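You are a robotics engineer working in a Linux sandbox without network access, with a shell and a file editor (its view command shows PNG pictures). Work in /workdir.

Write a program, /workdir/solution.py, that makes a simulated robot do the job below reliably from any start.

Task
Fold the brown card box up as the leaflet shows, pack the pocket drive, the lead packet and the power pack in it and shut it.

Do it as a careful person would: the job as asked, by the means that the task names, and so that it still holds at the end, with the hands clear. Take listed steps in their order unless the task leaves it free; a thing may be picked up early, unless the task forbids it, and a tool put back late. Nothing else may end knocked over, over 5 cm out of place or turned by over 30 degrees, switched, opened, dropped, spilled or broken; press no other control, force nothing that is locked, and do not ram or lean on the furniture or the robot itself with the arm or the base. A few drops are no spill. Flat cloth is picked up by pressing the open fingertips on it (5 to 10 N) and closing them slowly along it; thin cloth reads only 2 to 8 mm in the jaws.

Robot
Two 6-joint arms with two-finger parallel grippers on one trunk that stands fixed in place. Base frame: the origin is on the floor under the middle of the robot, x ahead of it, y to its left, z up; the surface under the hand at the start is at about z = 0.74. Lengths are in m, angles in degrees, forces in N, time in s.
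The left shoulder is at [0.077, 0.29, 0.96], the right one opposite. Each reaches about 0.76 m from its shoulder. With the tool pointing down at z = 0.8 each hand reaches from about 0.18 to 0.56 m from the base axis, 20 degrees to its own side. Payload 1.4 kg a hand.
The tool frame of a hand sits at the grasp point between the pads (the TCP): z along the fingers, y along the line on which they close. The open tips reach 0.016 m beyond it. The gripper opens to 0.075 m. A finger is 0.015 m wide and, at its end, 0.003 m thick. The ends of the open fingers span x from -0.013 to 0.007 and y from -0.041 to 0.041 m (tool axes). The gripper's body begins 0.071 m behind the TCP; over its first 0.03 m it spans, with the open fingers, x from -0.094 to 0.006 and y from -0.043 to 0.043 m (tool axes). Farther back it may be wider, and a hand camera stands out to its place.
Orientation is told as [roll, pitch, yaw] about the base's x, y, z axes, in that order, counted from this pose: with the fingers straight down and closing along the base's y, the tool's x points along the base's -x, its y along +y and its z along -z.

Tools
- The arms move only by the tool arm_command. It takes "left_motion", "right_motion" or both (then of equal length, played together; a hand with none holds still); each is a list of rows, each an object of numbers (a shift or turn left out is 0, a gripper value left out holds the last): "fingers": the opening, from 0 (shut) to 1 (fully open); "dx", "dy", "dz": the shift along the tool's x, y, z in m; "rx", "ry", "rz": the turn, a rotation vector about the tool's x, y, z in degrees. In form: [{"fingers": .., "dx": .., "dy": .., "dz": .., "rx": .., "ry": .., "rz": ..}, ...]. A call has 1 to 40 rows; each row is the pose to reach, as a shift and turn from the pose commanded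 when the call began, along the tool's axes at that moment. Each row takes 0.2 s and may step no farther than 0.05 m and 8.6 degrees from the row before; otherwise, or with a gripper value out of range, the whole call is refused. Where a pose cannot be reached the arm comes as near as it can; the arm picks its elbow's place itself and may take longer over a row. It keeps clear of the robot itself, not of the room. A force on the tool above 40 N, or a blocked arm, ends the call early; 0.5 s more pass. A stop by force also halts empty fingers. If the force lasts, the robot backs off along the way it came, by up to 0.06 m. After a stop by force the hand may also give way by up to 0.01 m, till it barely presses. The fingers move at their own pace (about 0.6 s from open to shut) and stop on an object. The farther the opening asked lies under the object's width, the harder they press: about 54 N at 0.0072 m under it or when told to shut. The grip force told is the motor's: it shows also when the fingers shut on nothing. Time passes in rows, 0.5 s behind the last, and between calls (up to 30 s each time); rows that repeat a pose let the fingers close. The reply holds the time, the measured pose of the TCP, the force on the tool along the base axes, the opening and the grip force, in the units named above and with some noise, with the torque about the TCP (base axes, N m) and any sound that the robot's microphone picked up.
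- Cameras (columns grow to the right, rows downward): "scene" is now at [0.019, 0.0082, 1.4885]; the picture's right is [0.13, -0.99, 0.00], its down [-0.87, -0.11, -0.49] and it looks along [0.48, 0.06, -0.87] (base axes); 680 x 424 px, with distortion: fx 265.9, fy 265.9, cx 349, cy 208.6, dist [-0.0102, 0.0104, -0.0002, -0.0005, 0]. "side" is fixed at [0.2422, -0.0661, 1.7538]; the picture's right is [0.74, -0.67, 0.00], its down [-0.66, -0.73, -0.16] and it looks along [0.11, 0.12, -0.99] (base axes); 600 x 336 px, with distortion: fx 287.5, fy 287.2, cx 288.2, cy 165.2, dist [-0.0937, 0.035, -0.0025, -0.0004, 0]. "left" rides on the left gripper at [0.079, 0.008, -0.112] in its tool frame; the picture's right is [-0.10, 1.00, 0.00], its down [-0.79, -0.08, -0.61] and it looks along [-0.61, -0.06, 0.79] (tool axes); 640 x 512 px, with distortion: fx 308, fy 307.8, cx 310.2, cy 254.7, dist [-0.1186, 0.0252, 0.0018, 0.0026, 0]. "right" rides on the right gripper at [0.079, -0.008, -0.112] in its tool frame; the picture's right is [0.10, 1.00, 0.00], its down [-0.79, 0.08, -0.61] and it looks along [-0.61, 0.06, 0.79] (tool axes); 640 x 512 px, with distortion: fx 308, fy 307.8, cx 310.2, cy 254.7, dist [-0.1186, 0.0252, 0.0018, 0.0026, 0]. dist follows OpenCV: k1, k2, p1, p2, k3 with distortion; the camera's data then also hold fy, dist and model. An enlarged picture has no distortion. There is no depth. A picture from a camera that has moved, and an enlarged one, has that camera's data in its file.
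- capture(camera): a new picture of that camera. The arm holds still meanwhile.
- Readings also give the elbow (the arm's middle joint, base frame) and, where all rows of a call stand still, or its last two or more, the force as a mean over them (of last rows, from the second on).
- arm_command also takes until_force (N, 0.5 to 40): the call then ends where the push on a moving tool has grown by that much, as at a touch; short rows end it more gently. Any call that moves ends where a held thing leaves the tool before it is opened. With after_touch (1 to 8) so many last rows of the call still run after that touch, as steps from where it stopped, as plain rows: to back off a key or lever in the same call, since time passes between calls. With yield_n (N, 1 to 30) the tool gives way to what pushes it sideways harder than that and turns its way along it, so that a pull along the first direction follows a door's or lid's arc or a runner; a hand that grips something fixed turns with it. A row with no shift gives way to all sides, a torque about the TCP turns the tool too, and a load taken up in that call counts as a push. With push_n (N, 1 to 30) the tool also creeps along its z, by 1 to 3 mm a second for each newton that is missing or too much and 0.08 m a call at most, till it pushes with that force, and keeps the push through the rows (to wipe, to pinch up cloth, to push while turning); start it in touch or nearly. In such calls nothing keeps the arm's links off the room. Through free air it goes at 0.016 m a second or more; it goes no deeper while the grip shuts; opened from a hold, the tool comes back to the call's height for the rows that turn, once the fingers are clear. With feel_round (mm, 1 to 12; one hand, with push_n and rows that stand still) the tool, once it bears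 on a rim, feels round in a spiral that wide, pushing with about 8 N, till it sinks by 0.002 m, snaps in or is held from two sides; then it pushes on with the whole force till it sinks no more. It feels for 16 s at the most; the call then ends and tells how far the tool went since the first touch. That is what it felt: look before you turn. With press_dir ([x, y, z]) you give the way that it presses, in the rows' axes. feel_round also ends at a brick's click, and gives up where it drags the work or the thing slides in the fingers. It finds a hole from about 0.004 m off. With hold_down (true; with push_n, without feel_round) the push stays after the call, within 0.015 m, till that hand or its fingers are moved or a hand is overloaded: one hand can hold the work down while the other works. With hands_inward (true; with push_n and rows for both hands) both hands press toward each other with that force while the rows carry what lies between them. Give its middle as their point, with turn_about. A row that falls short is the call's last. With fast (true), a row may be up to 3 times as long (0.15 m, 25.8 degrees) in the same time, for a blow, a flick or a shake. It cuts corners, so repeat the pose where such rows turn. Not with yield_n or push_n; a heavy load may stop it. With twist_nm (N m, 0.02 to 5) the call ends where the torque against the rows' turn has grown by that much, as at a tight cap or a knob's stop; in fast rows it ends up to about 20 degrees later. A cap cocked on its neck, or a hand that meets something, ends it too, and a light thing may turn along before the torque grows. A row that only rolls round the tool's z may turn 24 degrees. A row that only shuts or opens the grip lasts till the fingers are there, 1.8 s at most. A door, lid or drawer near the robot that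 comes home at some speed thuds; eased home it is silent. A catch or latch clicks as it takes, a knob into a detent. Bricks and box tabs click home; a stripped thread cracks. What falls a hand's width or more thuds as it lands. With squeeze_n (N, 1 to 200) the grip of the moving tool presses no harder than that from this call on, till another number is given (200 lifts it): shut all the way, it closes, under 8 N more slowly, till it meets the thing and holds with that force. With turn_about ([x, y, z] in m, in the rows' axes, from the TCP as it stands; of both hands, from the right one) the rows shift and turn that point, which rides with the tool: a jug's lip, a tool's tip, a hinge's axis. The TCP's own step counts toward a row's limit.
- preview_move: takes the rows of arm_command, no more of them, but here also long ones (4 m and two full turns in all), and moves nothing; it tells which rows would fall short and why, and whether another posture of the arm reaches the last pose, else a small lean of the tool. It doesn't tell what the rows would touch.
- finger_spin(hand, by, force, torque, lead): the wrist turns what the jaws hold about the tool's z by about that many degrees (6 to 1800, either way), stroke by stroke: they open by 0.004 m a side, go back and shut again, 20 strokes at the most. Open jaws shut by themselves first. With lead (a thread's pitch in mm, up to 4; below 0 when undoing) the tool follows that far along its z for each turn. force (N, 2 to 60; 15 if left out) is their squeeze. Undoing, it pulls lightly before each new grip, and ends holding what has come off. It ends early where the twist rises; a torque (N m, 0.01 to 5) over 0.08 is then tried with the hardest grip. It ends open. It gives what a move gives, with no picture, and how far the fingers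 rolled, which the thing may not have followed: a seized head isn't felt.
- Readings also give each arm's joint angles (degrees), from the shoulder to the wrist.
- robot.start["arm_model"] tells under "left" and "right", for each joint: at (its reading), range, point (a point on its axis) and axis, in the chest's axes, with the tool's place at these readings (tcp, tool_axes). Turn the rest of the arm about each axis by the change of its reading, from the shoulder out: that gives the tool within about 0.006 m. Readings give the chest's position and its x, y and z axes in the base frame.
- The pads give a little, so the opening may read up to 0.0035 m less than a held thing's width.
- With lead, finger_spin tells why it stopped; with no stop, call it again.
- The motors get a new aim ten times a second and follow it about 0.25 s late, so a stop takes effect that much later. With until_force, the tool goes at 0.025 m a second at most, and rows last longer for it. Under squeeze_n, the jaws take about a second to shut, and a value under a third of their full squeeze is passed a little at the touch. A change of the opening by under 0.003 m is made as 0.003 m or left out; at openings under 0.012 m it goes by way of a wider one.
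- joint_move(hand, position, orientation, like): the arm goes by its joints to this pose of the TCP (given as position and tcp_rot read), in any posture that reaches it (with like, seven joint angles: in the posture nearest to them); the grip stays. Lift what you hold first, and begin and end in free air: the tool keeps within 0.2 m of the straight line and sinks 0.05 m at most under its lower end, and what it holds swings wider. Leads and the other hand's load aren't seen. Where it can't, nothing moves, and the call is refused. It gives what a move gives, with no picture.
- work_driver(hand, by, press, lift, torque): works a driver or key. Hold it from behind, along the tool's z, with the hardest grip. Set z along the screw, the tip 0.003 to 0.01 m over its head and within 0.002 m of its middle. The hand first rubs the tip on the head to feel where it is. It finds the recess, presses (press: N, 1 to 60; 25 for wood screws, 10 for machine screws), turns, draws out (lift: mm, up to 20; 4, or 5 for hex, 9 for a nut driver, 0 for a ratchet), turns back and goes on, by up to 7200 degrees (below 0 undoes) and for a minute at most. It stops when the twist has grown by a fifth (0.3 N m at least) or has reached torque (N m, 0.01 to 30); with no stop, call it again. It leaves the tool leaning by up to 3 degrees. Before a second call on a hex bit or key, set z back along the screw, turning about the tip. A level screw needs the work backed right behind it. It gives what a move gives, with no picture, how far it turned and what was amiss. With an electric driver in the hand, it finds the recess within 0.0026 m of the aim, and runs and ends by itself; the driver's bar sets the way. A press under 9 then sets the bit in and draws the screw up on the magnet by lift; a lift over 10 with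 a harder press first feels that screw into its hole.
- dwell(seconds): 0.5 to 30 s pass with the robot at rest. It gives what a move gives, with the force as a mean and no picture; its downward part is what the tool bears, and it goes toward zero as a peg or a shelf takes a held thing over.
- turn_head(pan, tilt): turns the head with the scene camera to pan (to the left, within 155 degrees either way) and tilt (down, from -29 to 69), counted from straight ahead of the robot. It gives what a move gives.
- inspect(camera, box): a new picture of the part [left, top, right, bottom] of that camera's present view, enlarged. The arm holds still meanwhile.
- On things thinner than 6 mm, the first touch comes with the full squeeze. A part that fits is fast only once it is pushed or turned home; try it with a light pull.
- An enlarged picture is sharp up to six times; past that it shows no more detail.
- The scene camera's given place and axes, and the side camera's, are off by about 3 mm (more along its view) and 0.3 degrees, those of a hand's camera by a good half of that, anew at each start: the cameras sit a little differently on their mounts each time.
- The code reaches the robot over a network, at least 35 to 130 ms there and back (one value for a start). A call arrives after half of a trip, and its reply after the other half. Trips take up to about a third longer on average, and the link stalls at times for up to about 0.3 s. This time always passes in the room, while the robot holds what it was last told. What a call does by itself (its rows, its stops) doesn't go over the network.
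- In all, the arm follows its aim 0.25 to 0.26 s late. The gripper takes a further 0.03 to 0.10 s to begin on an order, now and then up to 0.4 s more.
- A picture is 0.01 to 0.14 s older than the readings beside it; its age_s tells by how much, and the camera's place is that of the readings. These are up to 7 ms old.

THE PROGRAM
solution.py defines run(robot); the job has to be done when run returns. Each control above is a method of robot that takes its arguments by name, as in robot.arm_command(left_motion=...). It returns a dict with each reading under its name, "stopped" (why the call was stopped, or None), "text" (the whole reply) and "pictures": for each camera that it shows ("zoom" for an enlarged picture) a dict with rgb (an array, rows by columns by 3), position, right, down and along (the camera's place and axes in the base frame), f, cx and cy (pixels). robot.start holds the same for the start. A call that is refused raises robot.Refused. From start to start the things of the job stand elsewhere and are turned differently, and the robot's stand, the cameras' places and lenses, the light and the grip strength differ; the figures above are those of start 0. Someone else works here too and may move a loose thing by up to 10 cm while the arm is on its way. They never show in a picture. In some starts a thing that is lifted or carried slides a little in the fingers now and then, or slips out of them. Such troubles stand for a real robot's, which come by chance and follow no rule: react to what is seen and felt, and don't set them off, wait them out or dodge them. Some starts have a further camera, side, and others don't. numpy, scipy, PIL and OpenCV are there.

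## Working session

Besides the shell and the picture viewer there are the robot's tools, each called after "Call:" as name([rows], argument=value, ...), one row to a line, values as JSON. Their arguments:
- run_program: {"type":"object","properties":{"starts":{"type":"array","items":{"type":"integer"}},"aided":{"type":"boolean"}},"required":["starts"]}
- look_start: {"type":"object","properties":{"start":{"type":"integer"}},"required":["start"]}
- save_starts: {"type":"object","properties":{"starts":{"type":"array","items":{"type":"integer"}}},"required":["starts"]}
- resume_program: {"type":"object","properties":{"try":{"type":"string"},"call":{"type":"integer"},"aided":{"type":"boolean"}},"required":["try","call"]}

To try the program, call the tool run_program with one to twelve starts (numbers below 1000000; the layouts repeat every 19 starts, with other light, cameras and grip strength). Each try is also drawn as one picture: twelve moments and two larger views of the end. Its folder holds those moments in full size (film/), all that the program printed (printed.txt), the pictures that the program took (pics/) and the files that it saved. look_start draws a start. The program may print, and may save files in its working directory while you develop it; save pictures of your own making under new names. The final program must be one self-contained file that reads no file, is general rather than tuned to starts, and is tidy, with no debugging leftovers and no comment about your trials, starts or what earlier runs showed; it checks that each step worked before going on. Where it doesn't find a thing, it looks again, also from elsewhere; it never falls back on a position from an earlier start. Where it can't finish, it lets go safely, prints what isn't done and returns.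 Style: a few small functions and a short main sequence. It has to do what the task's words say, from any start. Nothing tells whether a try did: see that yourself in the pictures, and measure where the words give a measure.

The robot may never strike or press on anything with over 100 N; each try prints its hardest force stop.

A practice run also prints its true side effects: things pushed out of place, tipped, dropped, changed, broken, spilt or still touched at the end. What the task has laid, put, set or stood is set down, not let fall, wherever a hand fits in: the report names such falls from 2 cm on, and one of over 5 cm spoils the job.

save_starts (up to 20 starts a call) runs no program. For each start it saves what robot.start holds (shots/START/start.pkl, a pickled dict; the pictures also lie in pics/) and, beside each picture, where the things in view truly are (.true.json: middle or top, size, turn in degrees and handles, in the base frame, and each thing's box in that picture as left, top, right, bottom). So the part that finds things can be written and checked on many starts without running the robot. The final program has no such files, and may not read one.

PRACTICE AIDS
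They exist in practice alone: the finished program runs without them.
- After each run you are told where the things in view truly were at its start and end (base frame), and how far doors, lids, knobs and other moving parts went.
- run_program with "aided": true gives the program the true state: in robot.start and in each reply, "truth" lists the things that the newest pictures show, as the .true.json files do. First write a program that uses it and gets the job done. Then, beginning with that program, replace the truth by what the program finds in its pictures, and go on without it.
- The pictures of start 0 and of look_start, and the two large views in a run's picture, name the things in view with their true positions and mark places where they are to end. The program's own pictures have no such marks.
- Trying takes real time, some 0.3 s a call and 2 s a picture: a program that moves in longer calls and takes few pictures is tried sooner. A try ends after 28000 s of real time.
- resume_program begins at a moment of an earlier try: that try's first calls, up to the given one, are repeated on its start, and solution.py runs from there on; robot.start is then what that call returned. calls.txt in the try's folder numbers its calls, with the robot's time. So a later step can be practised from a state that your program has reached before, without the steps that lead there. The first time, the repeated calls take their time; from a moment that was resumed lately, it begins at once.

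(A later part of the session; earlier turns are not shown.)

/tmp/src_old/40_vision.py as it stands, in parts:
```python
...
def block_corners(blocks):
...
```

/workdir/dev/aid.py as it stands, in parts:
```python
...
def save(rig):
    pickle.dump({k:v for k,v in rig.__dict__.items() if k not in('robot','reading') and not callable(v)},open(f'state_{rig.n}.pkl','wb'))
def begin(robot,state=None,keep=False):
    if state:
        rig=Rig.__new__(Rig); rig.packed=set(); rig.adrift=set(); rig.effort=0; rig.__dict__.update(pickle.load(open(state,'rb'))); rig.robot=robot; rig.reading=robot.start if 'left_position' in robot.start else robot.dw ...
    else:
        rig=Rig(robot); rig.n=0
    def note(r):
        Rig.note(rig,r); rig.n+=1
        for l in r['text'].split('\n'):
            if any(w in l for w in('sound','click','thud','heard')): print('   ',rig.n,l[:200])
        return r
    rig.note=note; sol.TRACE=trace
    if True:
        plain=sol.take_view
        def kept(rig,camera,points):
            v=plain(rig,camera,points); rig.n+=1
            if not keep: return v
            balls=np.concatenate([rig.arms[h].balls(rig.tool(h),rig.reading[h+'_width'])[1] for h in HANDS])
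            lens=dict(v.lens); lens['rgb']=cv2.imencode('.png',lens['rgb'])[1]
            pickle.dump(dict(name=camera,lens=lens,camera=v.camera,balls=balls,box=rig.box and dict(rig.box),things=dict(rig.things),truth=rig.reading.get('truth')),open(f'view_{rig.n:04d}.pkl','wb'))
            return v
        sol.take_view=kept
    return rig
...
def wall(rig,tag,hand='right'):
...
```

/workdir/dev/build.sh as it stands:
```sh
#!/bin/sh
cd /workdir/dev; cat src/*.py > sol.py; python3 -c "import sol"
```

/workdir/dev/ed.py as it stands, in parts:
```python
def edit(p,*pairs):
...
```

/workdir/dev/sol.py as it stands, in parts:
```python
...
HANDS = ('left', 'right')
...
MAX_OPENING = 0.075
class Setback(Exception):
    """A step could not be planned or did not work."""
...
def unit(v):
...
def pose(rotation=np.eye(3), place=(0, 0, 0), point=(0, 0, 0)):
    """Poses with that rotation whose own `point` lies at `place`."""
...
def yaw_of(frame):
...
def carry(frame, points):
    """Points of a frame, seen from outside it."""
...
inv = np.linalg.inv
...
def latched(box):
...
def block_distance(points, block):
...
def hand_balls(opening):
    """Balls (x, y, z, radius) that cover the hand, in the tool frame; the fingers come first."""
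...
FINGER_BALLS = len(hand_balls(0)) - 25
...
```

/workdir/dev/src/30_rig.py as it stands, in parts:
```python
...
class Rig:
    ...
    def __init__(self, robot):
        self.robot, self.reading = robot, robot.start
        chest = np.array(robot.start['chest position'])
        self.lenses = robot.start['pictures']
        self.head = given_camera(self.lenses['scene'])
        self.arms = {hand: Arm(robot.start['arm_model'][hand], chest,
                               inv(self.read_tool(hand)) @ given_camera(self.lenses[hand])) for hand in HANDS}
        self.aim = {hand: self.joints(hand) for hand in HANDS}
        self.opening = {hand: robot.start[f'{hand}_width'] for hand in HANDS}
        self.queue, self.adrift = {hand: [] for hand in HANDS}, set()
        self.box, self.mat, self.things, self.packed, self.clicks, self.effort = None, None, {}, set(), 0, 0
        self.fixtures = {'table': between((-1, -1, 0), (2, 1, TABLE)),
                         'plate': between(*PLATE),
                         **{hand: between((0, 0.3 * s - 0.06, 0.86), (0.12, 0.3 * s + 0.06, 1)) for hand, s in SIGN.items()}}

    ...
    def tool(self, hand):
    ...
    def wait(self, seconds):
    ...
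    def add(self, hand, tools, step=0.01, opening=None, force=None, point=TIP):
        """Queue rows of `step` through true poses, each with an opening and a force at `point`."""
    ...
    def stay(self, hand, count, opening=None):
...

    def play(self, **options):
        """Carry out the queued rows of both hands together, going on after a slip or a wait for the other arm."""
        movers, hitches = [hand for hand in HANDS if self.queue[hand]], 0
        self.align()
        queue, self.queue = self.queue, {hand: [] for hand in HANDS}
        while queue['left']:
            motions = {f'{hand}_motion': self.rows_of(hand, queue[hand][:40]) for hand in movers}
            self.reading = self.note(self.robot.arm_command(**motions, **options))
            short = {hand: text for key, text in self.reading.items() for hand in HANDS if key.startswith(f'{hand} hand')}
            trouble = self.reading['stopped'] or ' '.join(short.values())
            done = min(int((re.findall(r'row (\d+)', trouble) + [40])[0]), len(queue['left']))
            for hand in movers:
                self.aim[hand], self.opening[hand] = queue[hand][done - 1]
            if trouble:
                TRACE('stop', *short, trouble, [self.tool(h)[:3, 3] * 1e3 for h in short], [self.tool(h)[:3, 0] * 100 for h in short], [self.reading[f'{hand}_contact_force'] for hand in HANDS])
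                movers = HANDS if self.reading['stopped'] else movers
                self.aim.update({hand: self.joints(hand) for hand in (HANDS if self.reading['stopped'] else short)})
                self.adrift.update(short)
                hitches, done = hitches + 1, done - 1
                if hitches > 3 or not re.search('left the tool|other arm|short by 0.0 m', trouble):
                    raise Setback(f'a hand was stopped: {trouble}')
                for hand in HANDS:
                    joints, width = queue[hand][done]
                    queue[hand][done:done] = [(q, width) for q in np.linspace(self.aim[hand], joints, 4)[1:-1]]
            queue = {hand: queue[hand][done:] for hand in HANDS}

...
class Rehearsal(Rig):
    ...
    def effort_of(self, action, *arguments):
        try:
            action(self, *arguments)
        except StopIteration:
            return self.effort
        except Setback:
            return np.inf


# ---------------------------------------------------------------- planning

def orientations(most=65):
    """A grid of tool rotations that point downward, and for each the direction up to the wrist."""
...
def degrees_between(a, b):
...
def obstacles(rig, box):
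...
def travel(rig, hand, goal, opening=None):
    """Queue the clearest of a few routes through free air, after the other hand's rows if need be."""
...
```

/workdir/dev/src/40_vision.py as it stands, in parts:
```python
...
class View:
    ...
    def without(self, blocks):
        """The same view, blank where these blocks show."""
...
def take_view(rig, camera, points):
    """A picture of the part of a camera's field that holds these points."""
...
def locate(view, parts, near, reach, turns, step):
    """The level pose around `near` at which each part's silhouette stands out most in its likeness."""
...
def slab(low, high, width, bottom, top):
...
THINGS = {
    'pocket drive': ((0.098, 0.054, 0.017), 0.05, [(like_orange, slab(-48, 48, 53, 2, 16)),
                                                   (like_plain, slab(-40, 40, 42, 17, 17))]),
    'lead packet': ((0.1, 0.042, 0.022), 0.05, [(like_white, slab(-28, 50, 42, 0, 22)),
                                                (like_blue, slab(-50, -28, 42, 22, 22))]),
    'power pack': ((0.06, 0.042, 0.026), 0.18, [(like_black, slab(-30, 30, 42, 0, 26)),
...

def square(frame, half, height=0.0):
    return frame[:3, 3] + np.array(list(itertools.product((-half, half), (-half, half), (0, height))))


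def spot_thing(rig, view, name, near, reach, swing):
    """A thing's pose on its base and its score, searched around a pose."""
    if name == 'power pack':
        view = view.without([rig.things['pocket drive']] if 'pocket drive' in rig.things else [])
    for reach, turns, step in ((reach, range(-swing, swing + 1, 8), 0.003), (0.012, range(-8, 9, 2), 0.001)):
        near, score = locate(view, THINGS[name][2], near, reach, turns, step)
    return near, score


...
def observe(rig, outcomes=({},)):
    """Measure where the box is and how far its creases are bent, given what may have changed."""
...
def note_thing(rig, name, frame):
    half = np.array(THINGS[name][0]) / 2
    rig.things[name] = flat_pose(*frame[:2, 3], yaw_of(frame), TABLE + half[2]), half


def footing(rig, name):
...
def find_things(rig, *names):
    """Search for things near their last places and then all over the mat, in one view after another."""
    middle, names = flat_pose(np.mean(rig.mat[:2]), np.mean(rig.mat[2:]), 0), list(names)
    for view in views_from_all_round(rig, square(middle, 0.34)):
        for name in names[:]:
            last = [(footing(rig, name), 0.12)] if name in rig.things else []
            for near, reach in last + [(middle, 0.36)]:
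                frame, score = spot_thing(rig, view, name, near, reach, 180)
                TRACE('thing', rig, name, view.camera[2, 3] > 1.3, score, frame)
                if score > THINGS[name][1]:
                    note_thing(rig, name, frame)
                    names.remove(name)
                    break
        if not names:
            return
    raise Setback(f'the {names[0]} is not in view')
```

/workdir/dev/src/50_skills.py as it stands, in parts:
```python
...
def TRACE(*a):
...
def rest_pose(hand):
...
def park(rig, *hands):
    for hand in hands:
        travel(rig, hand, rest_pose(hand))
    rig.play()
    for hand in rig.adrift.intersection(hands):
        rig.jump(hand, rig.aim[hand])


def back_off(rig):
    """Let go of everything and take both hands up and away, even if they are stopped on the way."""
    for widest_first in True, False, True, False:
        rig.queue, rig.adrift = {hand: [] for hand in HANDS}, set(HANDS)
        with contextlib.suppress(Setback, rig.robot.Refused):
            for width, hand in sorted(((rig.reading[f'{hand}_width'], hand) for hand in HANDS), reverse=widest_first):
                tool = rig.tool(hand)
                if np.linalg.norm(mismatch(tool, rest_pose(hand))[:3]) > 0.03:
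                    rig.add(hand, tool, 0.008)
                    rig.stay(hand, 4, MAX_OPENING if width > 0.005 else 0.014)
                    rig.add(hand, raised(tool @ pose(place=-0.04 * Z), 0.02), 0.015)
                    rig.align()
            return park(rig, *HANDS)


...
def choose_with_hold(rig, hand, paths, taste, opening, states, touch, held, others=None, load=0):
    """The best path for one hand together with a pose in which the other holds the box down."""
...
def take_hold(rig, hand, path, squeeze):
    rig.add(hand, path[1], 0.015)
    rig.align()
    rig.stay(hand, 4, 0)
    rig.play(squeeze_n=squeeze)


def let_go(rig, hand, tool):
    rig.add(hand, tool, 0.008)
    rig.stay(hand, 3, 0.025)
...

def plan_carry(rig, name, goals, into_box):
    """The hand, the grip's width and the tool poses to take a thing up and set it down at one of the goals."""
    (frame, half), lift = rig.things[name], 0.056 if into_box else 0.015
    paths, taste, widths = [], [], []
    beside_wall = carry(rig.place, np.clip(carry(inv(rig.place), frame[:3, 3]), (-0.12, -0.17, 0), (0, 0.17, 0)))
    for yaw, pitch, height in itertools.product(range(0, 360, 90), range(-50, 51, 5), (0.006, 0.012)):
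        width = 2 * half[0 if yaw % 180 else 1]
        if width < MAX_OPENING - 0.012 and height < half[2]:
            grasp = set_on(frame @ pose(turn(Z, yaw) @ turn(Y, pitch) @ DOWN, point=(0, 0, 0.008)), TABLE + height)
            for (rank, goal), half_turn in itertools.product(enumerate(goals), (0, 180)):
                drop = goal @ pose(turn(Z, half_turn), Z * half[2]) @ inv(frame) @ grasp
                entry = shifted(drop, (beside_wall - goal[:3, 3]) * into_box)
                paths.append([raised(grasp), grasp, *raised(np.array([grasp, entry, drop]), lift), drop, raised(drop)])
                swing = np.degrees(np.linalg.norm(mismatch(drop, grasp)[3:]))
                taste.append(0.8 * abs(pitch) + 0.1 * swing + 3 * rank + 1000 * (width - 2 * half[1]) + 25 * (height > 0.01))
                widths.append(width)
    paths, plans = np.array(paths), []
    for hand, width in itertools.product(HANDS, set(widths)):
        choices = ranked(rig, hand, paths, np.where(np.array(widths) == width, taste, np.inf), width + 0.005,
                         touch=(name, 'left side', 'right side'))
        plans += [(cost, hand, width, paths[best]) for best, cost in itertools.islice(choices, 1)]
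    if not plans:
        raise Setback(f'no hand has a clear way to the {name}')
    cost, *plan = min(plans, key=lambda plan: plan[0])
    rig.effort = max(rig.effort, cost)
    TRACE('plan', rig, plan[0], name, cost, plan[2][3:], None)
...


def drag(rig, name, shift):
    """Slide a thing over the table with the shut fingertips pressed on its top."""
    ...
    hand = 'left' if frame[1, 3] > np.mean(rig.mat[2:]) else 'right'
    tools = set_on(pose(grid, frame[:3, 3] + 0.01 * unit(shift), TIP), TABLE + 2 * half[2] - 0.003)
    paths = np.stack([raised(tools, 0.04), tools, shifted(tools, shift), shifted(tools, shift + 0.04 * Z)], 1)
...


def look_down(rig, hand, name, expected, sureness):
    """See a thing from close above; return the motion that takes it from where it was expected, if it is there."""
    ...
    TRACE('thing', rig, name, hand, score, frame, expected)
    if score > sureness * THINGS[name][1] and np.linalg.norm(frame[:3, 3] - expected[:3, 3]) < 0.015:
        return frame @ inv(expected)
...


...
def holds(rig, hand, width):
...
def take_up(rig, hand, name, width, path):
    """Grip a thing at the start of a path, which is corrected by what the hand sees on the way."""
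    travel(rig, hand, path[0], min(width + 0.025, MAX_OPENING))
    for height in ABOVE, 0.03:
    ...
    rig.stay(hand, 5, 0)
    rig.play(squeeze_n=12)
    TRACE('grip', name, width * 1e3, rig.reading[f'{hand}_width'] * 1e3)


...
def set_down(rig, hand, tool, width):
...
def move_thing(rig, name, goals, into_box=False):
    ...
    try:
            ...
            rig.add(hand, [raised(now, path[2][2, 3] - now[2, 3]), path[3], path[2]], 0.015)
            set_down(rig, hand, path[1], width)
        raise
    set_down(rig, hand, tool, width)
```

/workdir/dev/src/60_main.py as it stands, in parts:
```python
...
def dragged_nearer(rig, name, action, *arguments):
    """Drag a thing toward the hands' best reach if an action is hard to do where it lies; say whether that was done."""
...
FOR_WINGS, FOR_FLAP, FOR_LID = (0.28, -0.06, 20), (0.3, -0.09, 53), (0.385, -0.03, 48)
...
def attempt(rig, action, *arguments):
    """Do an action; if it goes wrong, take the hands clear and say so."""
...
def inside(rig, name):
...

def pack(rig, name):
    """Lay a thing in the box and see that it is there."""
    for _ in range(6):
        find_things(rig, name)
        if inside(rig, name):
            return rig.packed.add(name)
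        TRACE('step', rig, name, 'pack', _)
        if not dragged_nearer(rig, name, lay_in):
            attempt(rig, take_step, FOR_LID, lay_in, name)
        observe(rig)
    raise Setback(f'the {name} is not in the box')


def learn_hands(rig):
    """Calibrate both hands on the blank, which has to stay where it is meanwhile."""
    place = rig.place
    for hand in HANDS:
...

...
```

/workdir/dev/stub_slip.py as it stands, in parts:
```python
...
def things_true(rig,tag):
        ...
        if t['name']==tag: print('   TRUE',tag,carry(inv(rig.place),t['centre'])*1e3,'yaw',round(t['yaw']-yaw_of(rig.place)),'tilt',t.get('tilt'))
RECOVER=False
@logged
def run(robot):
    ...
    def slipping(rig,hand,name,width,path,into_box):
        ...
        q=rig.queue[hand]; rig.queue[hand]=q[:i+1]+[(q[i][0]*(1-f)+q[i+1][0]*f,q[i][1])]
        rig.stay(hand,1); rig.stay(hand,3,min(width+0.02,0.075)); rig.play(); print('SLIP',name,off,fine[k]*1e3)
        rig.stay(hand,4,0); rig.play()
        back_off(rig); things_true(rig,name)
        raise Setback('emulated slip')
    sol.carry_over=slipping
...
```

View /tmp/a.png

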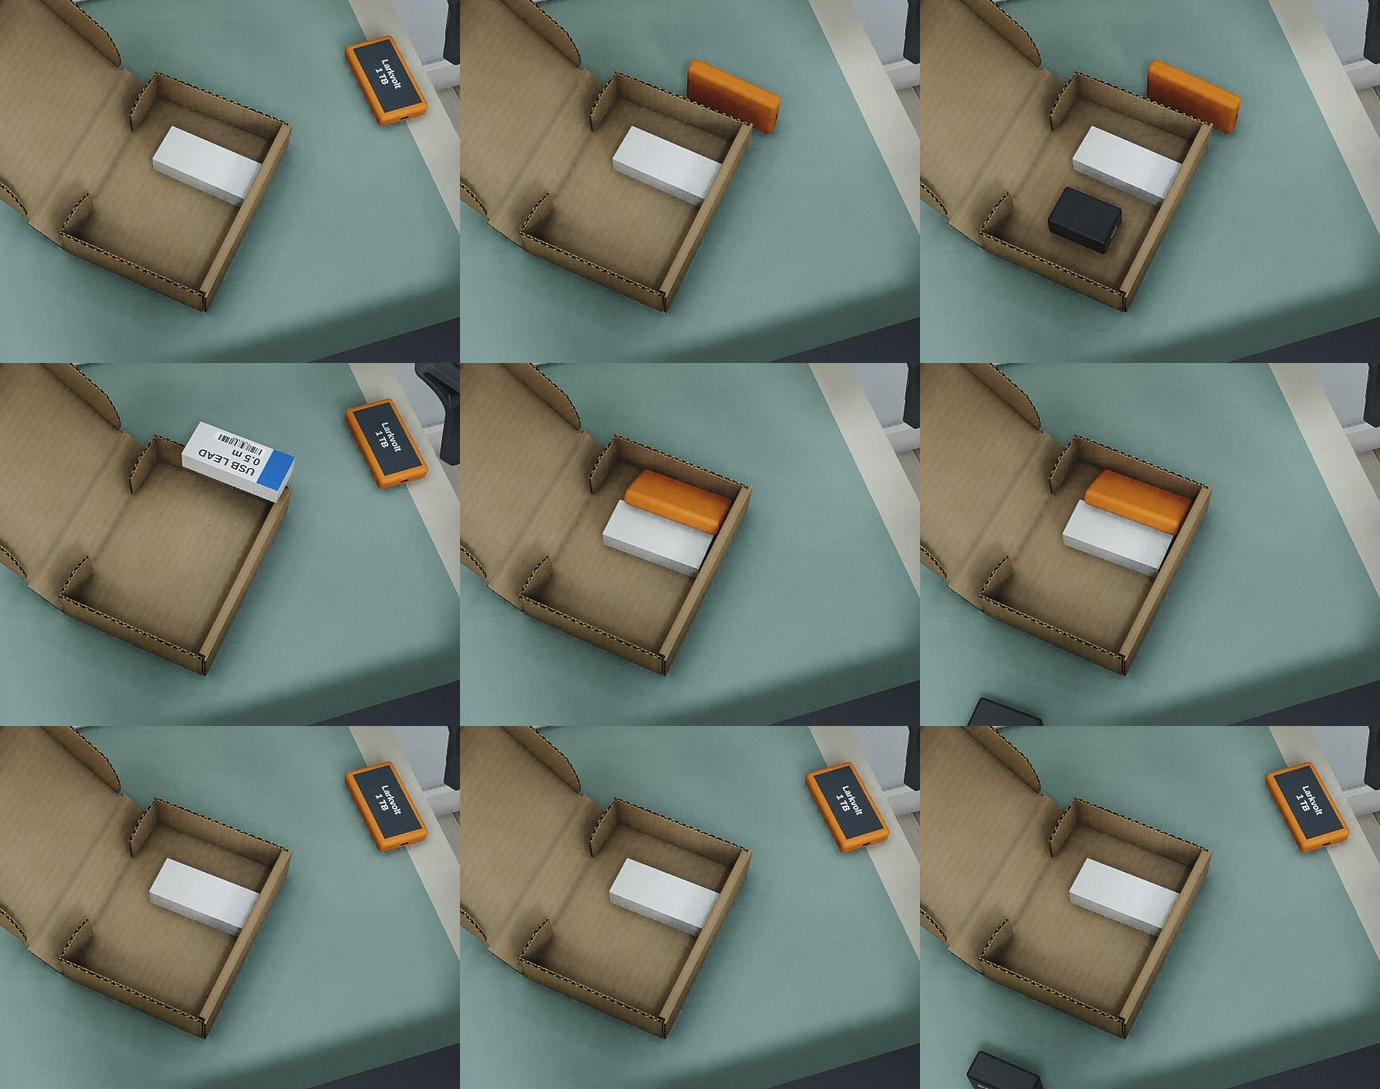

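```bash
cd /workdir && cp -r dev/src dev/src_079
python3 - <<'E'
import sys; sys.path.insert(0,'dev'); from ed import edit
edit('30_rig.py',
("""        self.queue, self.adrift = {hand: [] for hand in HANDS}, set()
        self.box, self.mat, self.things, self.packed, self.clicks, self.effort = None, None, {}, set(), 0, 0
""","""        self.queue, self.adrift, self.gripping = {hand: [] for hand in HANDS}, set(), None
        self.box, self.mat, self.clicks, self.effort = None, None, 0, 0
        self.things, self.looks, self.packed = {}, dict(THINGS), set()
"""),
("""    def play(self, **options):
        \"\"\"Carry out the queued rows of both hands together, going on after a slip or a wait for the other arm.\"\"\"
""","""    def only_a_hitch(self, trouble):
        \"\"\"Whether a move may go on: card left a hand that only guides it, or a row fell a little short.\"\"\"
        if 'left the tool' in trouble:
            return f'({self.gripping} hand)' not in trouble
        return 'other arm' in trouble or 'short by 0.0 m' in trouble

    def play(self, **options):
        \"\"\"Carry out the queued rows of both hands together, going on after a hitch.\"\"\"
"""),
("not re.search('left the tool|other arm|short by 0.0 m', trouble):","not self.only_a_hitch(trouble):"))
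edit('40_vision.py',
("""def square(frame, half, height=0.0):""","""def tumbled(name, on_edge):
    \"\"\"The like for a thing that has fallen: it lies on either face, or stands on its long edge.\"\"\"
    size, _, ((body, _), (label, _)) = THINGS[name]
    size = np.array(size)[[0, 2, 1] if on_edge else [0, 1, 2]]
    shape = slab(-500 * size[0], 500 * size[0], 1000 * size[1], 0, 1000 * size[2])
    return size, 0.15, [(body, shape), (lambda colour: np.maximum(body(colour), label(colour)), shape)]


def square(frame, half, height=0.0):"""),
("""    if name == 'power pack':
        view = view.without([rig.things['pocket drive']] if 'pocket drive' in rig.things else [])
""","""    view = view.without([block for other, block in rig.things.items() if other != name])
"""),
("locate(view, THINGS[name][2],","locate(view, rig.looks[name][2],"),
("half = np.array(THINGS[name][0]) / 2","half = np.array(rig.looks[name][0]) / 2"),
("if score > THINGS[name][1]:","if score > rig.looks[name][1]:"))
edit('50_skills.py',
("""        travel(rig, hand, rest_pose(hand))
    rig.play()
""","""        travel(rig, hand, rest_pose(hand))
    rig.play()
    rig.gripping = None
"""),
("rig.queue, rig.adrift = {hand: [] for hand in HANDS}, set(HANDS)","rig.queue, rig.adrift, rig.gripping = {hand: [] for hand in HANDS}, set(HANDS), None"),
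("""    rig.stay(hand, 4, 0)
    rig.play(squeeze_n=squeeze)


def let_go""","""    rig.stay(hand, 4, 0)
    rig.play(squeeze_n=squeeze)
    rig.gripping = hand


def let_go"""),
("""def plan_carry(rig, name, goals, into_box):""","""def finger_room(rig, grasp, width):
    \"\"\"The gap between the fingers round a thing and the box's upright sides or what is packed.\"\"\"
    blocks, finger = obstacles(rig, rig.box), hand_balls(width)[:FINGER_BALLS]
    near = [*rig.packed, 'left side', 'right side'] if latched(rig.box) else []
    return min([1] + [(block_distance(carry(grasp, finger[:, :3]), blocks[name]) - finger[:, 3]).min() for name in near])


def plan_carry(rig, name, goals, into_box):"""),
("""TABLE + height)
            for (rank, goal)""","""TABLE + height)
            cramped = 10000 * max(0.006 - finger_room(rig, grasp, width), 0)
            for (rank, goal)"""),
("+ 25 * (height > 0.01))","+ 25 * (height > 0.01) + cramped)"),
("frame[:3, 3] + 0.01 * unit(shift)","frame[:3, 3] + 0.35 * half[1] * unit(shift)"),
("""def look_down(rig, hand, name, expected, sureness):""","""def view_from_above(rig, hand, name):
    \"\"\"Hold a hand's camera over a thing's last known place and take a picture.\"\"\"
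    mount, frame, ray = rig.arms[hand].mount, footing(rig, name), np.array([0, -0.13, 0.25])
    tools = pose(orientations(45)[0], frame[:3, 3], carry(mount, ray))
    taste = 3 * degrees_between((tools @ mount)[:, :3, :3] @ ray, -Z)
    best, _ = choose_with_hold(rig, hand, np.stack([tools] * 3, 1), taste, MAX_OPENING, [rig.box] * 3, (name,), None)
    travel(rig, hand, tools[best], MAX_OPENING)
    rig.play()
    view = take_view(rig, hand, square(frame, 0.17))
    park(rig, hand)
    return view


def find_fallen(rig, hand, name):
    \"\"\"See which way up a thing has landed; if it stands on edge, tip it over, away from the nearest wall.\"\"\"
    for _ in range(3):
        view, found = view_from_above(rig, hand, name), []
        for rig.looks[name] in THINGS[name], tumbled(name, False), tumbled(name, True):
            frame, score = spot_thing(rig, view, name, footing(rig, name), 0.13, 180)
            found.append((score / rig.looks[name][1], rig.looks[name], frame))
        sureness, looks, frame = max(found, key=lambda one: one[0])
        TRACE('fallen', np.array([one[0] for one in found]), carry(inv(rig.place), frame[:3, 3]) * 1e3, yaw_of(inv(rig.place) @ frame))
        if sureness < 1:
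            rig.looks[name] = THINGS[name]
            return
        rig.looks[name] = looks
        note_thing(rig, name, frame)
        if looks[0][2] < looks[0][1]:
            return
        local = carry(inv(rig.place), frame[:3, 3])
        away = (frame - rig.place)[:3, 3] * (-1 if (np.abs(local[:2]) < (0.07, 0.095)).all() else 1)
        drag(rig, name, 0.035 * frame[:3, 1] * np.sign(away @ frame[:3, 1]))


def look_down(rig, hand, name, expected, sureness):"""),
("sureness * THINGS[name][1]","sureness * rig.looks[name][1]"),
("""    travel(rig, hand, path[0], min(width + 0.025, MAX_OPENING))""",
"""    travel(rig, hand, path[0], min(width + np.clip(2 * finger_room(rig, path[1], width), 0.008, 0.025), MAX_OPENING))"""),
("""    rig.play(squeeze_n=12)
""","""    rig.play(squeeze_n=12)
    rig.gripping = hand
"""),
("""if it can't get there, put it back.\"\"\"""","""if it can't get there, put it back or see where it fell.\"\"\""""),
("""    except Setback:
        if holds(rig, hand, width):
            now = rig.tool(hand)
""","""    except Setback:
        rig.gripping, now = None, rig.tool(hand)
        rig.stay(hand, 5, 0)
        rig.play()
        if holds(rig, hand, width):
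"""),
("""            set_down(rig, hand, path[1], width)
        raise
""","""            set_down(rig, hand, path[1], width)
        elif into_box:
            note_thing(rig, name, now @ inv(path[1]) @ footing(rig, name))
            back_off(rig)
            find_fallen(rig, hand, name)
        raise
"""))
edit('60_main.py',
(("def pack(rig, name):","def learn_hands"),'''def pack(rig, name):
    """Lay a thing in the box and see that it is there; if it fell in, take it up and lay it down again."""
    find_things(rig, name)
    for _ in range(6):
        TRACE('step', rig, name, 'pack', _)
        laid = not dragged_nearer(rig, name, lay_in) and attempt(rig, take_step, FOR_LID, lay_in, name)
        observe(rig)
        find_things(rig, name)
        if laid and inside(rig, name):
            break
    if not inside(rig, name):
        raise Setback(f'the {name} is not in the box')
    rig.packed.add(name)


'''))
s=open('dev/aid.py').read()
s=s.replace("rig.packed=set(); rig.adrift=set();","rig.packed=set(); rig.looks=dict(THINGS); rig.gripping=None; rig.adrift=set();").replace("if k not in('robot','reading') and","if k not in('robot','reading','looks') and")
open('dev/aid.py','w').write(s)
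s=open('dev/stub_slip.py').read()
s=s.replace("""        rig.stay(hand,4,0); rig.play()
        back_off(rig); things_true(rig,name)
""","""        rig.wait(1); things_true(rig,name)
""").replace("RECOVER=False","RECOVER=True").replace("rig.play(); print('SLIP'","rig.gripping=None; rig.play(); print('SLIP'")
open('dev/stub_slip.py','w').write(s)
E
sh dev/build.sh; python3 -c "
import sys; sys.path.insert(0,'dev'); import sol; print(sol.block_corners([]).shape)"; cp dev/stub_slip.py solution.py; echo '[[10,-10,12],[-10,10,-10]]' > dev/mode
```

```text
(0,)
```

Call:
resume_program(try="079_start66", call=293, aided=true)

```text
start 66: the program ran to its end; ended at 1028 s after 129 calls; force stops 0; side effects: none; picture: runs/085_start66/film.png
truly, at the start (base frame, m): brown card box middle [0.342, -0.055, 0.741], turned -105.0 degrees; pocket drive middle [0.334, -0.317, 0.748], turned -153.0 degrees; brown card box inside top [0.344, -0.055, 0.743], turned -105.0 degrees; lead packet middle [0.471, -0.325, 0.751], turned 11.0 degrees; power pack middle [0.466, 0.149, 0.753], turned -114.0 degrees; brown card box left front ear middle [0.279, 0.085, 0.741], turned to -0.0 degrees (shut 90.0, open 0.0); brown card box front wall middle [0.25, -0.03, 0.741], turned to -0.0 degrees (shut 90.0, open 0.0); brown card box wall top middle [0.226, -0.023, 0.741], turned to -0.0 degrees (shut 90.0, open 0.0); brown card box inner wall middle [0.202, -0.017, 0.741], turned to 0.0 degrees (shut 90.0, open 0.0); brown card box left side middle [0.374, 0.059, 0.741], turned to 0.0 degrees (shut 90.0, open 0.0); brown card box right back ear middle [0.403, -0.194, 0.741], turned to 0.0 degrees (shut 90.0, open 0.0); brown card box right side middle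 [0.311, -0.169, 0.741], turned to 0.0 degrees (shut 90.0, open 0.0); brown card box right lid wing middle [0.496, -0.209, 0.741], turned to 0.0 degrees (shut 90.0, open 0.0); brown card box right front ear middle [0.217, -0.143, 0.741], turned to -0.0 degrees (shut 90.0, open 0.0); blue usb plug middle [0.2, 0.228, 0.744], turned -90.0 degrees; blue usb lead middle [0.355, 0.215, 0.743]
truly, at the end (base frame, m): brown card box middle [0.383, -0.102, 0.741], turned -42.0 degrees; pocket drive middle [0.432, -0.172, 0.794], turned -130.0 degrees; brown card box inside top [0.384, -0.101, 0.743], turned -42.0 degrees; lead packet middle [0.347, -0.058, 0.754], turned 46.0 degrees; power pack middle [0.295, 0.147, 0.753], turned 179.0 degrees; brown card box wall top middle [0.336, -0.155, 0.785], turned to 89.0 degrees (shut 90.0, open 0.0); usb hub middle [0.273, 0.4, 0.764], turned -90.0 degrees; red usb lead middle [0.355, 0.257, 0.743]; brown card box front wall middle [0.333, -0.157, 0.763], turned to 89.3 degrees (shut 90.0, open 0.0); blue usb lead middle [0.355, 0.215, 0.743]; brown card box inner wall middle [0.338, -0.152, 0.764], turned to 90.1 degrees (shut 90.0, open 0.0); red usb plug middle [0.2, 0.27, 0.744], turned -90.0 degrees; drive bank middle [0.412, 0.4, 0.785], turned -90.0 degrees; blue usb plug middle [0.2, 0.228, 0.744], turned -90.0 degrees; brown card box left lid wing middle [0.415, 0.073, 0.828], turned to 87.7 degrees (shut 90.0, open 0.0); brown card box right side middle [0.455, -0.166, 0.763], turned to 90.1 degrees (shut 90.0, open 0.0)
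truly, parts that move: brown card box left front ear turns from 90 (shut) to 0 (open) degrees: -0 at the start, -0 to 89.5 on the way, 89.5 at the end; brown card box front wall turns from 90 (shut) to 0 (open) degrees: -0 at the start, -0 to 89.3 on the way, 89.3 at the end; brown card box wall top turns from 90 (shut) to 0 (open) degrees: -0 at the start, -0 to 89 on the way, 89 at the end; brown card box inner wall turns from 90 (shut) to 0 (open) degrees: 0 at the start, 0 to 90.1 on the way, 90.1 at the end; brown card box left side turns from 90 (shut) to 0 (open) degrees: 0 at the start, 0 to 89 on the way, 89 at the end; brown card box right back ear turns from 90 (shut) to 0 (open) degrees: 0 at the start, 0 to 85.8 on the way, 85.8 at the end; brown card box right side turns from 90 (shut) to 0 (open) degrees: 0 at the start, 0 to 90.1 on the way, 90.1 at the end; brown card box right lid wing turns from 90 (shut) to 0 (open) degrees: 0 at the start, 0 to 88.7 on the way, 88.6 at the end
```

Call:
resume_program(try="079_start66", call=293, aided=true)

```text
start 66: the program ran to its end; ended at 1088 s after 174 calls; force stops 0; side effects: none; picture: runs/086_start66/film.png
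truly, at the start (base frame, m): brown card box middle [0.342, -0.055, 0.741], turned -105.0 degrees; pocket drive middle [0.334, -0.317, 0.748], turned -153.0 degrees; brown card box inside top [0.344, -0.055, 0.743], turned -105.0 degrees; lead packet middle [0.471, -0.325, 0.751], turned 11.0 degrees; power pack middle [0.466, 0.149, 0.753], turned -114.0 degrees; brown card box left front ear middle [0.279, 0.085, 0.741], turned to -0.0 degrees (shut 90.0, open 0.0); brown card box front wall middle [0.25, -0.03, 0.741], turned to -0.0 degrees (shut 90.0, open 0.0); brown card box wall top middle [0.226, -0.023, 0.741], turned to -0.0 degrees (shut 90.0, open 0.0); brown card box inner wall middle [0.202, -0.017, 0.741], turned to 0.0 degrees (shut 90.0, open 0.0); brown card box left side middle [0.374, 0.059, 0.741], turned to 0.0 degrees (shut 90.0, open 0.0); brown card box right back ear middle [0.403, -0.194, 0.741], turned to 0.0 degrees (shut 90.0, open 0.0); brown card box right side middle [0.311, -0.169, 0.741], turned to 0.0 degrees (shut 90.0, open 0.0); brown card box right lid wing middle [0.496, -0.209, 0.741], turned to 0.0 degrees (shut 90.0, open 0.0); brown card box right front ear middle [0.217, -0.143, 0.741], turned to -0.0 degrees (shut 90.0, open 0.0); blue usb plug middle [0.2, 0.228, 0.744], turned -90.0 degrees; blue usb lead middle [0.355, 0.215, 0.743]
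truly, at the end (base frame, m): brown card box middle [0.383, -0.102, 0.741], turned -42.0 degrees; pocket drive middle [0.427, -0.127, 0.751], turned -132.0 degrees; brown card box inside top [0.384, -0.101, 0.743], turned -42.0 degrees; lead packet middle [0.346, -0.059, 0.754], turned 47.0 degrees; power pack middle [0.379, -0.093, 0.756], turned -136.0 degrees; brown card box wall top middle [0.335, -0.155, 0.785], turned to 89.0 degrees (shut 90.0, open 0.0); usb hub middle [0.273, 0.4, 0.764], turned -90.0 degrees; red usb lead middle [0.355, 0.257, 0.743]; brown card box front wall middle [0.333, -0.157, 0.763], turned to 89.3 degrees (shut 90.0, open 0.0); blue usb lead middle [0.355, 0.215, 0.743]; brown card box inner wall middle [0.338, -0.152, 0.764], turned to 90.1 degrees (shut 90.0, open 0.0); red usb plug middle [0.2, 0.27, 0.744], turned -90.0 degrees; drive bank middle [0.412, 0.4, 0.785], turned -90.0 degrees; blue usb plug middle [0.2, 0.228, 0.744], turned -90.0 degrees; brown card box left lid wing middle [0.415, 0.073, 0.827], turned to 87.7 degrees (shut 90.0, open 0.0); brown card box left front ear middle [0.284, -0.108, 0.763], turned to 89.5 degrees (shut 90.0, open 0.0)
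truly, parts that move: brown card box left front ear turns from 90 (shut) to 0 (open) degrees: -0 at the start, -0 to 89.5 on the way, 89.5 at the end; brown card box front wall turns from 90 (shut) to 0 (open) degrees: -0 at the start, -0 to 89.3 on the way, 89.3 at the end; brown card box wall top turns from 90 (shut) to 0 (open) degrees: -0 at the start, -0 to 89 on the way, 89 at the end; brown card box inner wall turns from 90 (shut) to 0 (open) degrees: 0 at the start, 0 to 90.1 on the way, 90.1 at the end; brown card box left side turns from 90 (shut) to 0 (open) degrees: 0 at the start, 0 to 89 on the way, 89 at the end; brown card box right back ear turns from 90 (shut) to 0 (open) degrees: 0 at the start, 0 to 85.8 on the way, 85.8 at the end; brown card box right side turns from 90 (shut) to 0 (open) degrees: 0 at the start, 0 to 90.1 on the way, 90.1 at the end; brown card box right lid wing turns from 90 (shut) to 0 (open) degrees: 0 at the start, 0 to 88.7 on the way, 88.6 at the end
```

```bash
cd /workdir; for r in 085 086; do echo == $r; grep -v "SEEN\|^grip" runs/${r}_start66/log.txt | cut -c1-120; done
```

```text
== 085
offsets [10, -10, 12]
  thing lead packet True 0.27 [ 570.6 -339.5] 0
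294 STEP lead packet pack 0 t=806
  plan r lp 17 up -26,0 cam -97,0 tip 9,56,9 | False
  look lp 0.47 [-1.  0.] 0
  look lp 0.47 [-1.  0.] 0
SLIP lead packet 10 [ -22.5 -106.5   68.5]
   TRUE lead packet [ -23.9 -119.9   21. ] yaw 5 tilt 90
  plan r lp 2 up -13,-12 cam 84,52 tip -64,-141,141 | False
fallen [0.  1.6 5.4] [ -17.7 -117.2    0. ] 4.1
  plan r lp 0 up 0,0 cam 61,79 tip -15,-156,39 | False
  plan r lp 2 up -13,-12 cam 84,52 tip -57,-187,141 | False
fallen [0.  5.7 1.9] [ -13.1 -138.1    0. ] -167.9
Setback: emulated slip
  thing lead packet True 0.49 [ 480.7 -203.2] 56
324 STEP lead packet pack 1 t=872
  plan r lp 9 up -17,0 cam -98,0 tip 8,56,9 | False
  look lp 0.83 [-0.   3.6] 4
  look lp 0.70 [ 1.4 -0.4] 0
  look lp 0.52 [-2.1  0.8] 2
  thing lead packet True 0.63 [354.1 -54.3] -136
   TRUE lead packet [ 3.5 54.4 14. ] yaw -2 tilt 180
  thing pocket drive True 0.14 [ 448.6 -339.5] -2
349 STEP pocket drive pack 0 t=905
  plan r pd 13 up -17,0 cam -98,0 tip 8,-50,9 | False
  look pd 0.16 [ 2.  -0.9] 4
  look pd 0.15 [-1.  0.] -2
SLIP pocket drive -10 [-20.  -86.6  66.8]
   TRUE pocket drive [-24.1 -85.1  54. ] yaw -178 tilt 1
  plan r pd 2 up -13,-12 cam 84,52 tip -62,-120,141 | False
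fallen [1.1 0.4 0.6] [ 13.8 -76.3   0. ] -85.8
Setback: emulated slip
  thing pocket drive True 0.11 [ 450.8 -184. ] -132
374 STEP pocket drive pack 1 t=953
  plan r pd 8 up -17,0 cam -98,0 tip 8,-50,9 | False
  look pd 0.08 [-16.7 -21.8] 2
Setback: the pocket drive has moved
  thing pocket drive True 0.11 [ 450.8 -184. ] 48
383 STEP pocket drive pack 2 t=966
  plan r pd 8 up -17,0 cam -98,0 tip 8,-50,9 | False
  look pd 0.08 [16.7 21.8] 2
Setback: the pocket drive has moved
  thing pocket drive True 0.11 [ 457.8 -176. ] -130
392 STEP pocket drive pack 3 t=980
  plan r pd 8 up -17,0 cam -98,0 tip 8,-50,9 | False
  look pd 0.08 [ -2.6 -21.8] -2
Setback: the pocket drive has moved
  thing pocket drive True 0.11 [ 450.8 -184. ] 48
401 STEP pocket drive pack 4 t=993
  plan r pd 8 up -17,0 cam -98,0 tip 8,-50,9 | False
  look pd 0.07 [16.1 22.5] 2
Setback: the pocket drive has moved
  thing pocket drive True 0.11 [ 457.8 -176. ] -130
410 STEP pocket drive pack 5 t=1007
  plan r pd 8 up -17,0 cam -98,0 tip 8,-50,9 | False
  look pd 0.08 [ -3.4 -22.4] 0
Setback: the pocket drive has moved
  thing pocket drive True 0.11 [ 450.8 -184. ] 48
Setback: the pocket drive is not in the box
RESULT False
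== 086
offsets [-10, 10, -10]
  thing lead packet True 0.27 [ 570.6 -339.5] 0
294 STEP lead packet pack 0 t=806
  plan r lp 17 up -26,0 cam -97,0 tip 9,56,9 | False
  look lp 0.47 [-1.  1.] 0
  look lp 0.46 [-1.  0.] 0
SLIP lead packet -10 [-15.  -86.6  68.8]
   TRUE lead packet [-18.3 -36.6  14. ] yaw 1 tilt 180
  plan r lp 2 up -13,-12 cam 84,52 tip -56,-121,141 | False
fallen [0.  5.4 2.1] [-11.8 -34.4   0. ] -179.9
Setback: emulated slip
  thing lead packet True 0.72 [ 405.8 -131.7] 48
319 STEP lead packet pack 1 t=848
  plan r lp 8 up -17,0 cam -98,0 tip 8,56,9 | False
  look lp 0.76 [5.1 1.9] 0
  look lp 0.68 [-4.9  1. ] 0
  look lp 0.55 [-2.1  0.8] 2
  thing lead packet True 0.64 [353.5 -54.6] -136
   TRUE lead packet [ 2.1 54.9 14. ] yaw -1 tilt 180
  thing pocket drive True 0.14 [ 448.6 -339.5] -2
344 STEP pocket drive pack 0 t=880
  plan r pd 13 up -17,0 cam -98,0 tip 8,-50,9 | False
  look pd 0.16 [ 2.  -0.9] 4
  look pd 0.15 [-1.  0.] -2
SLIP pocket drive 10 [ -38.2 -106.6   66.6]
  plan r pd 2 up -13,-12 cam 84,52 tip -79,-141,141 | False
fallen [0.1 4.7 1.3] [ -26.6 -150.1    0. ] -10.0
Setback: emulated slip
  thing pocket drive True 0.52 [ 472.5 -219.9] -142
369 STEP pocket drive pack 1 t=928
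  plan r pd 10 up -9,0 cam -100,0 tip 8,-50,8 | False
  look pd 0.67 [-3.5  5.3] 0
  look pd 0.63 [-0. -0.] 0
stop stopped in row 3 (right hand): the held thing left the tool; the commanded pose is now the measured one [] [] [[0.5
  plan r pd 2 up -13,-12 cam 84,52 tip -72,-187,141 | False
fallen [0.3 4.9 1.4] [ -27.9 -149.1    0. ] 161.7
Setback: a hand was stopped: stopped in row 3 (right hand): the held thing left the tool; the commanded pose is now the 
  thing pocket drive True 0.47 [ 474.3 -215.6] 30
392 STEP pocket drive pack 2 t=965
  plan r pd 12 up -9,0 cam -100,0 tip 8,-50,8 | False
  look pd 0.57 [ 0.1 -5.8] 0
  look pd 0.57 [-2.2  0.1] -2
  look pd 0.67 [-1.3  1.5] -0
  thing pocket drive True 0.87 [ 431.9 -122.6] -132
   TRUE pocket drive [  6.1 -50.8  11. ] yaw -180 tilt 180
  thing power pack True 0.37 [299.6 150.5] -2
417 STEP power pack pack 0 t=998
  plan r pp 40 up 0,-26 cam 0,-97 tip 5,7,9 | False
  look pp 0.38 [2.  0.1] -0
  look pp 0.38 [1. 1.] 2
stop stopped in row 5 (right hand): the held thing left the tool; the commanded pose is now the measured one [] [] [[0.1
SLIP power pack -10 [11.7 86.  70.5]
   TRUE power pack [121.3 228.7  13. ] yaw 132 tilt 0
  plan r pp 8 up -12,13 cam 37,-92 tip -19,129,142 | False
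fallen [0.  1.4 1.1] [43.2 94.8  0. ] -6.2
Setback: emulated slip
  thing power pack True 0.05 [385.9 -85.8] -118
  thing power pack True 0.79 [301.5 149.5] 0
443 STEP power pack pack 1 t=1047
  plan r pp 40 up 0,-26 cam 0,-97 tip 5,7,9 | False
  look pp 0.64 [3. 0.] -2
  look pp 0.61 [-0.  0.] 6
  look pp 0.29 [ 2. 41.] -8
  thing power pack True 0.45 [384.3 -90.5] -136
   TRUE power pack [-1.   7.4 16. ] yaw -184 tilt 0
RESULT True
```

```bash
cd /workdir && grep "pocket drive True\|look pd" runs/079_start66/log.txt | cut -c1-80; python3 - <<'E'
import sys; sys.path.insert(0,'dev'); from ed import edit
edit('40_vision.py',
(("def tumbled(name, on_edge):","def square("),'''def tumbled(name):
    """The like for a thing that has fallen: on either face, on its long edge, or perched on a wall."""
    (length, width, height), _, ((body, _), (label, _)) = THINGS[name]
    for across, bottom, top in (width, 0, height), (height, 0, width), (width, 0.045, 0.045 + height):
        shape = slab(*1000 * np.array([-length / 2, length / 2, across, bottom, top]))
        yield (length, across, top), 0.25, [(body, shape), (lambda colour: np.maximum(body(colour), label(colour)), shape)]


'''))
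edit('50_skills.py',
("""    beside_wall = carry(rig.place, np.clip(carry(inv(rig.place), frame[:3, 3]), (-0.12, -0.17, 0), (0, 0.17, 0)))
""","""    x, y, _ = carry(inv(rig.place), frame[:3, 3])
    beside_wall = carry(rig.place, (np.clip(x, -0.12, 0) * (abs(y) < 0.12), np.clip(y, -0.16, 0.16), 0))
"""),
(("def find_fallen(","def look_down("),'''def find_fallen(rig, hand, name):
    """See how a thing has landed; unless it lies flat, tip it over, away from the nearest wall."""
    for _ in range(4):
        view, found = view_from_above(rig, hand, name), []
        for looks in THINGS[name], *tumbled(name):
            frame, score = spot_thing(rig, view, name, footing(rig, name), 0.13, 180, looks)
            found.append((score / looks[1], frame, looks))
        sureness, frame, looks = max(found, key=lambda one: one[0])
        TRACE('fallen', np.array([one[0] for one in found]), carry(inv(rig.place), frame[:3, 3]) * 1e3, yaw_of(inv(rig.place) @ frame))
        rig.looks[name] = looks if sureness > 1 else THINGS[name]
        if sureness > 1:
            note_thing(rig, name, frame)
        if rig.looks[name][0][2] == THINGS[name][0][2]:
            return
        within = (np.abs(carry(inv(rig.place), frame[:3, 3])[:2]) < (0.07, 0.095)).all()
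        away = (frame - rig.place)[:3, 3] * (-1 if within else 1)
        drag(rig, name, 0.035 * frame[:3, 1] * np.sign(away @ frame[:3, 1]))


'''))
edit('40_vision.py',
("def spot_thing(rig, view, name, near, reach, swing):","def spot_thing(rig, view, name, near, reach, swing, looks=None):"),
("locate(view, rig.looks[name][2],","locate(view, (looks or rig.looks[name])[2],"))
E
sh dev/build.sh; echo '[[0,0,0],[-20,-12,14],[-100,-100,-100]]' > dev/mode
```

```text
  thing pocket drive True 0.14 [ 333.5 -309.5] 28
  look pd 0.22 [ 0.4 -3.6] -2
  look pd 0.21 [-1.8 -1.4] 0
  thing pocket drive True 0.15 [ 448.6 -339.5] -2
  look pd 0.16 [ 1. -1.] 4
  look pd 0.16 [-0.  0.] -2
  look pd 0.23 [-1.4  0.1] -0
  thing pocket drive True 0.17 [ 431.8 -121.8] -132
```

Call:
resume_program(try="079_start66", call=293, aided=true)

```text
start 66: the program ran to its end; ended at 1074 s after 156 calls; force stops 0; side effects: none; picture: runs/087_start66/film.png
truly, at the start (base frame, m): brown card box middle [0.342, -0.055, 0.741], turned -105.0 degrees; pocket drive middle [0.334, -0.317, 0.748], turned -153.0 degrees; brown card box inside top [0.344, -0.055, 0.743], turned -105.0 degrees; lead packet middle [0.471, -0.325, 0.751], turned 11.0 degrees; power pack middle [0.466, 0.149, 0.753], turned -114.0 degrees; brown card box left front ear middle [0.279, 0.085, 0.741], turned to -0.0 degrees (shut 90.0, open 0.0); brown card box front wall middle [0.25, -0.03, 0.741], turned to -0.0 degrees (shut 90.0, open 0.0); brown card box wall top middle [0.226, -0.023, 0.741], turned to -0.0 degrees (shut 90.0, open 0.0); brown card box inner wall middle [0.202, -0.017, 0.741], turned to 0.0 degrees (shut 90.0, open 0.0); brown card box left side middle [0.374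, 0.059, 0.741], turned to 0.0 degrees (shut 90.0, open 0.0); brown card box right back ear middle [0.403, -0.194, 0.741], turned to 0.0 degrees (shut 90.0, open 0.0); brown card box right side middle [0.311, -0.169, 0.741], turned to 0.0 degrees (shut 90.0, open 0.0); brown card box right lid wing middle [0.496, -0.209, 0.741], turned to 0.0 degrees (shut 90.0, open 0.0); brown card box right front ear middle [0.217, -0.143, 0.741], turned to -0.0 degrees (shut 90.0, open 0.0); blue usb plug middle [0.2, 0.228, 0.744], turned -90.0 degrees; blue usb lead middle [0.355, 0.215, 0.743]
truly, at the end (base frame, m): brown card box middle [0.383, -0.103, 0.741], turned -42.0 degrees; pocket drive middle [0.424, -0.131, 0.751], turned -132.0 degrees; brown card box inside top [0.385, -0.102, 0.743], turned -42.0 degrees; lead packet middle [0.347, -0.058, 0.754], turned 47.0 degrees; power pack middle [0.38, -0.095, 0.756], turned 49.0 degrees; brown card box wall top middle [0.336, -0.156, 0.785], turned to 89.0 degrees (shut 90.0, open 0.0); red usb lead middle [0.355, 0.257, 0.743]; usb hub middle [0.273, 0.4, 0.764], turned -90.0 degrees; brown card box front wall middle [0.334, -0.158, 0.763], turned to 89.3 degrees (shut 90.0, open 0.0); blue usb lead middle [0.355, 0.215, 0.743]; brown card box inner wall middle [0.339, -0.153, 0.764], turned to 90.1 degrees (shut 90.0, open 0.0); red usb plug middle [0.2, 0.27, 0.744], turned -90.0 degrees; drive bank middle [0.412, 0.4, 0.785], turned -90.0 degrees; blue usb plug middle [0.2, 0.228, 0.744], turned -90.0 degrees; brown card box left lid wing middle [0.415, 0.073, 0.827], turned to 87.7 degrees (shut 90.0, open 0.0); brown card box left front ear middle [0.284, -0.11, 0.763], turned to 89.5 degrees (shut 90.0, open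 0.0)
truly, parts that move: brown card box left front ear turns from 90 (shut) to 0 (open) degrees: -0 at the start, -0 to 89.5 on the way, 89.5 at the end; brown card box front wall turns from 90 (shut) to 0 (open) degrees: -0 at the start, -0 to 89.3 on the way, 89.3 at the end; brown card box wall top turns from 90 (shut) to 0 (open) degrees: -0 at the start, -0 to 89 on the way, 89 at the end; brown card box inner wall turns from 90 (shut) to 0 (open) degrees: 0 at the start, 0 to 90.1 on the way, 90.1 at the end; brown card box left side turns from 90 (shut) to 0 (open) degrees: 0 at the start, 0 to 89 on the way, 89 at the end; brown card box right back ear turns from 90 (shut) to 0 (open) degrees: 0 at the start, 0 to 85.8 on the way, 85.8 at the end; brown card box right side turns from 90 (shut) to 0 (open) degrees: 0 at the start, 0 to 90.1 on the way, 90.1 at the end; brown card box right lid wing turns from 90 (shut) to 0 (open) degrees: 0 at the start, 0 to 88.7 on the way, 88.6 at the end
```

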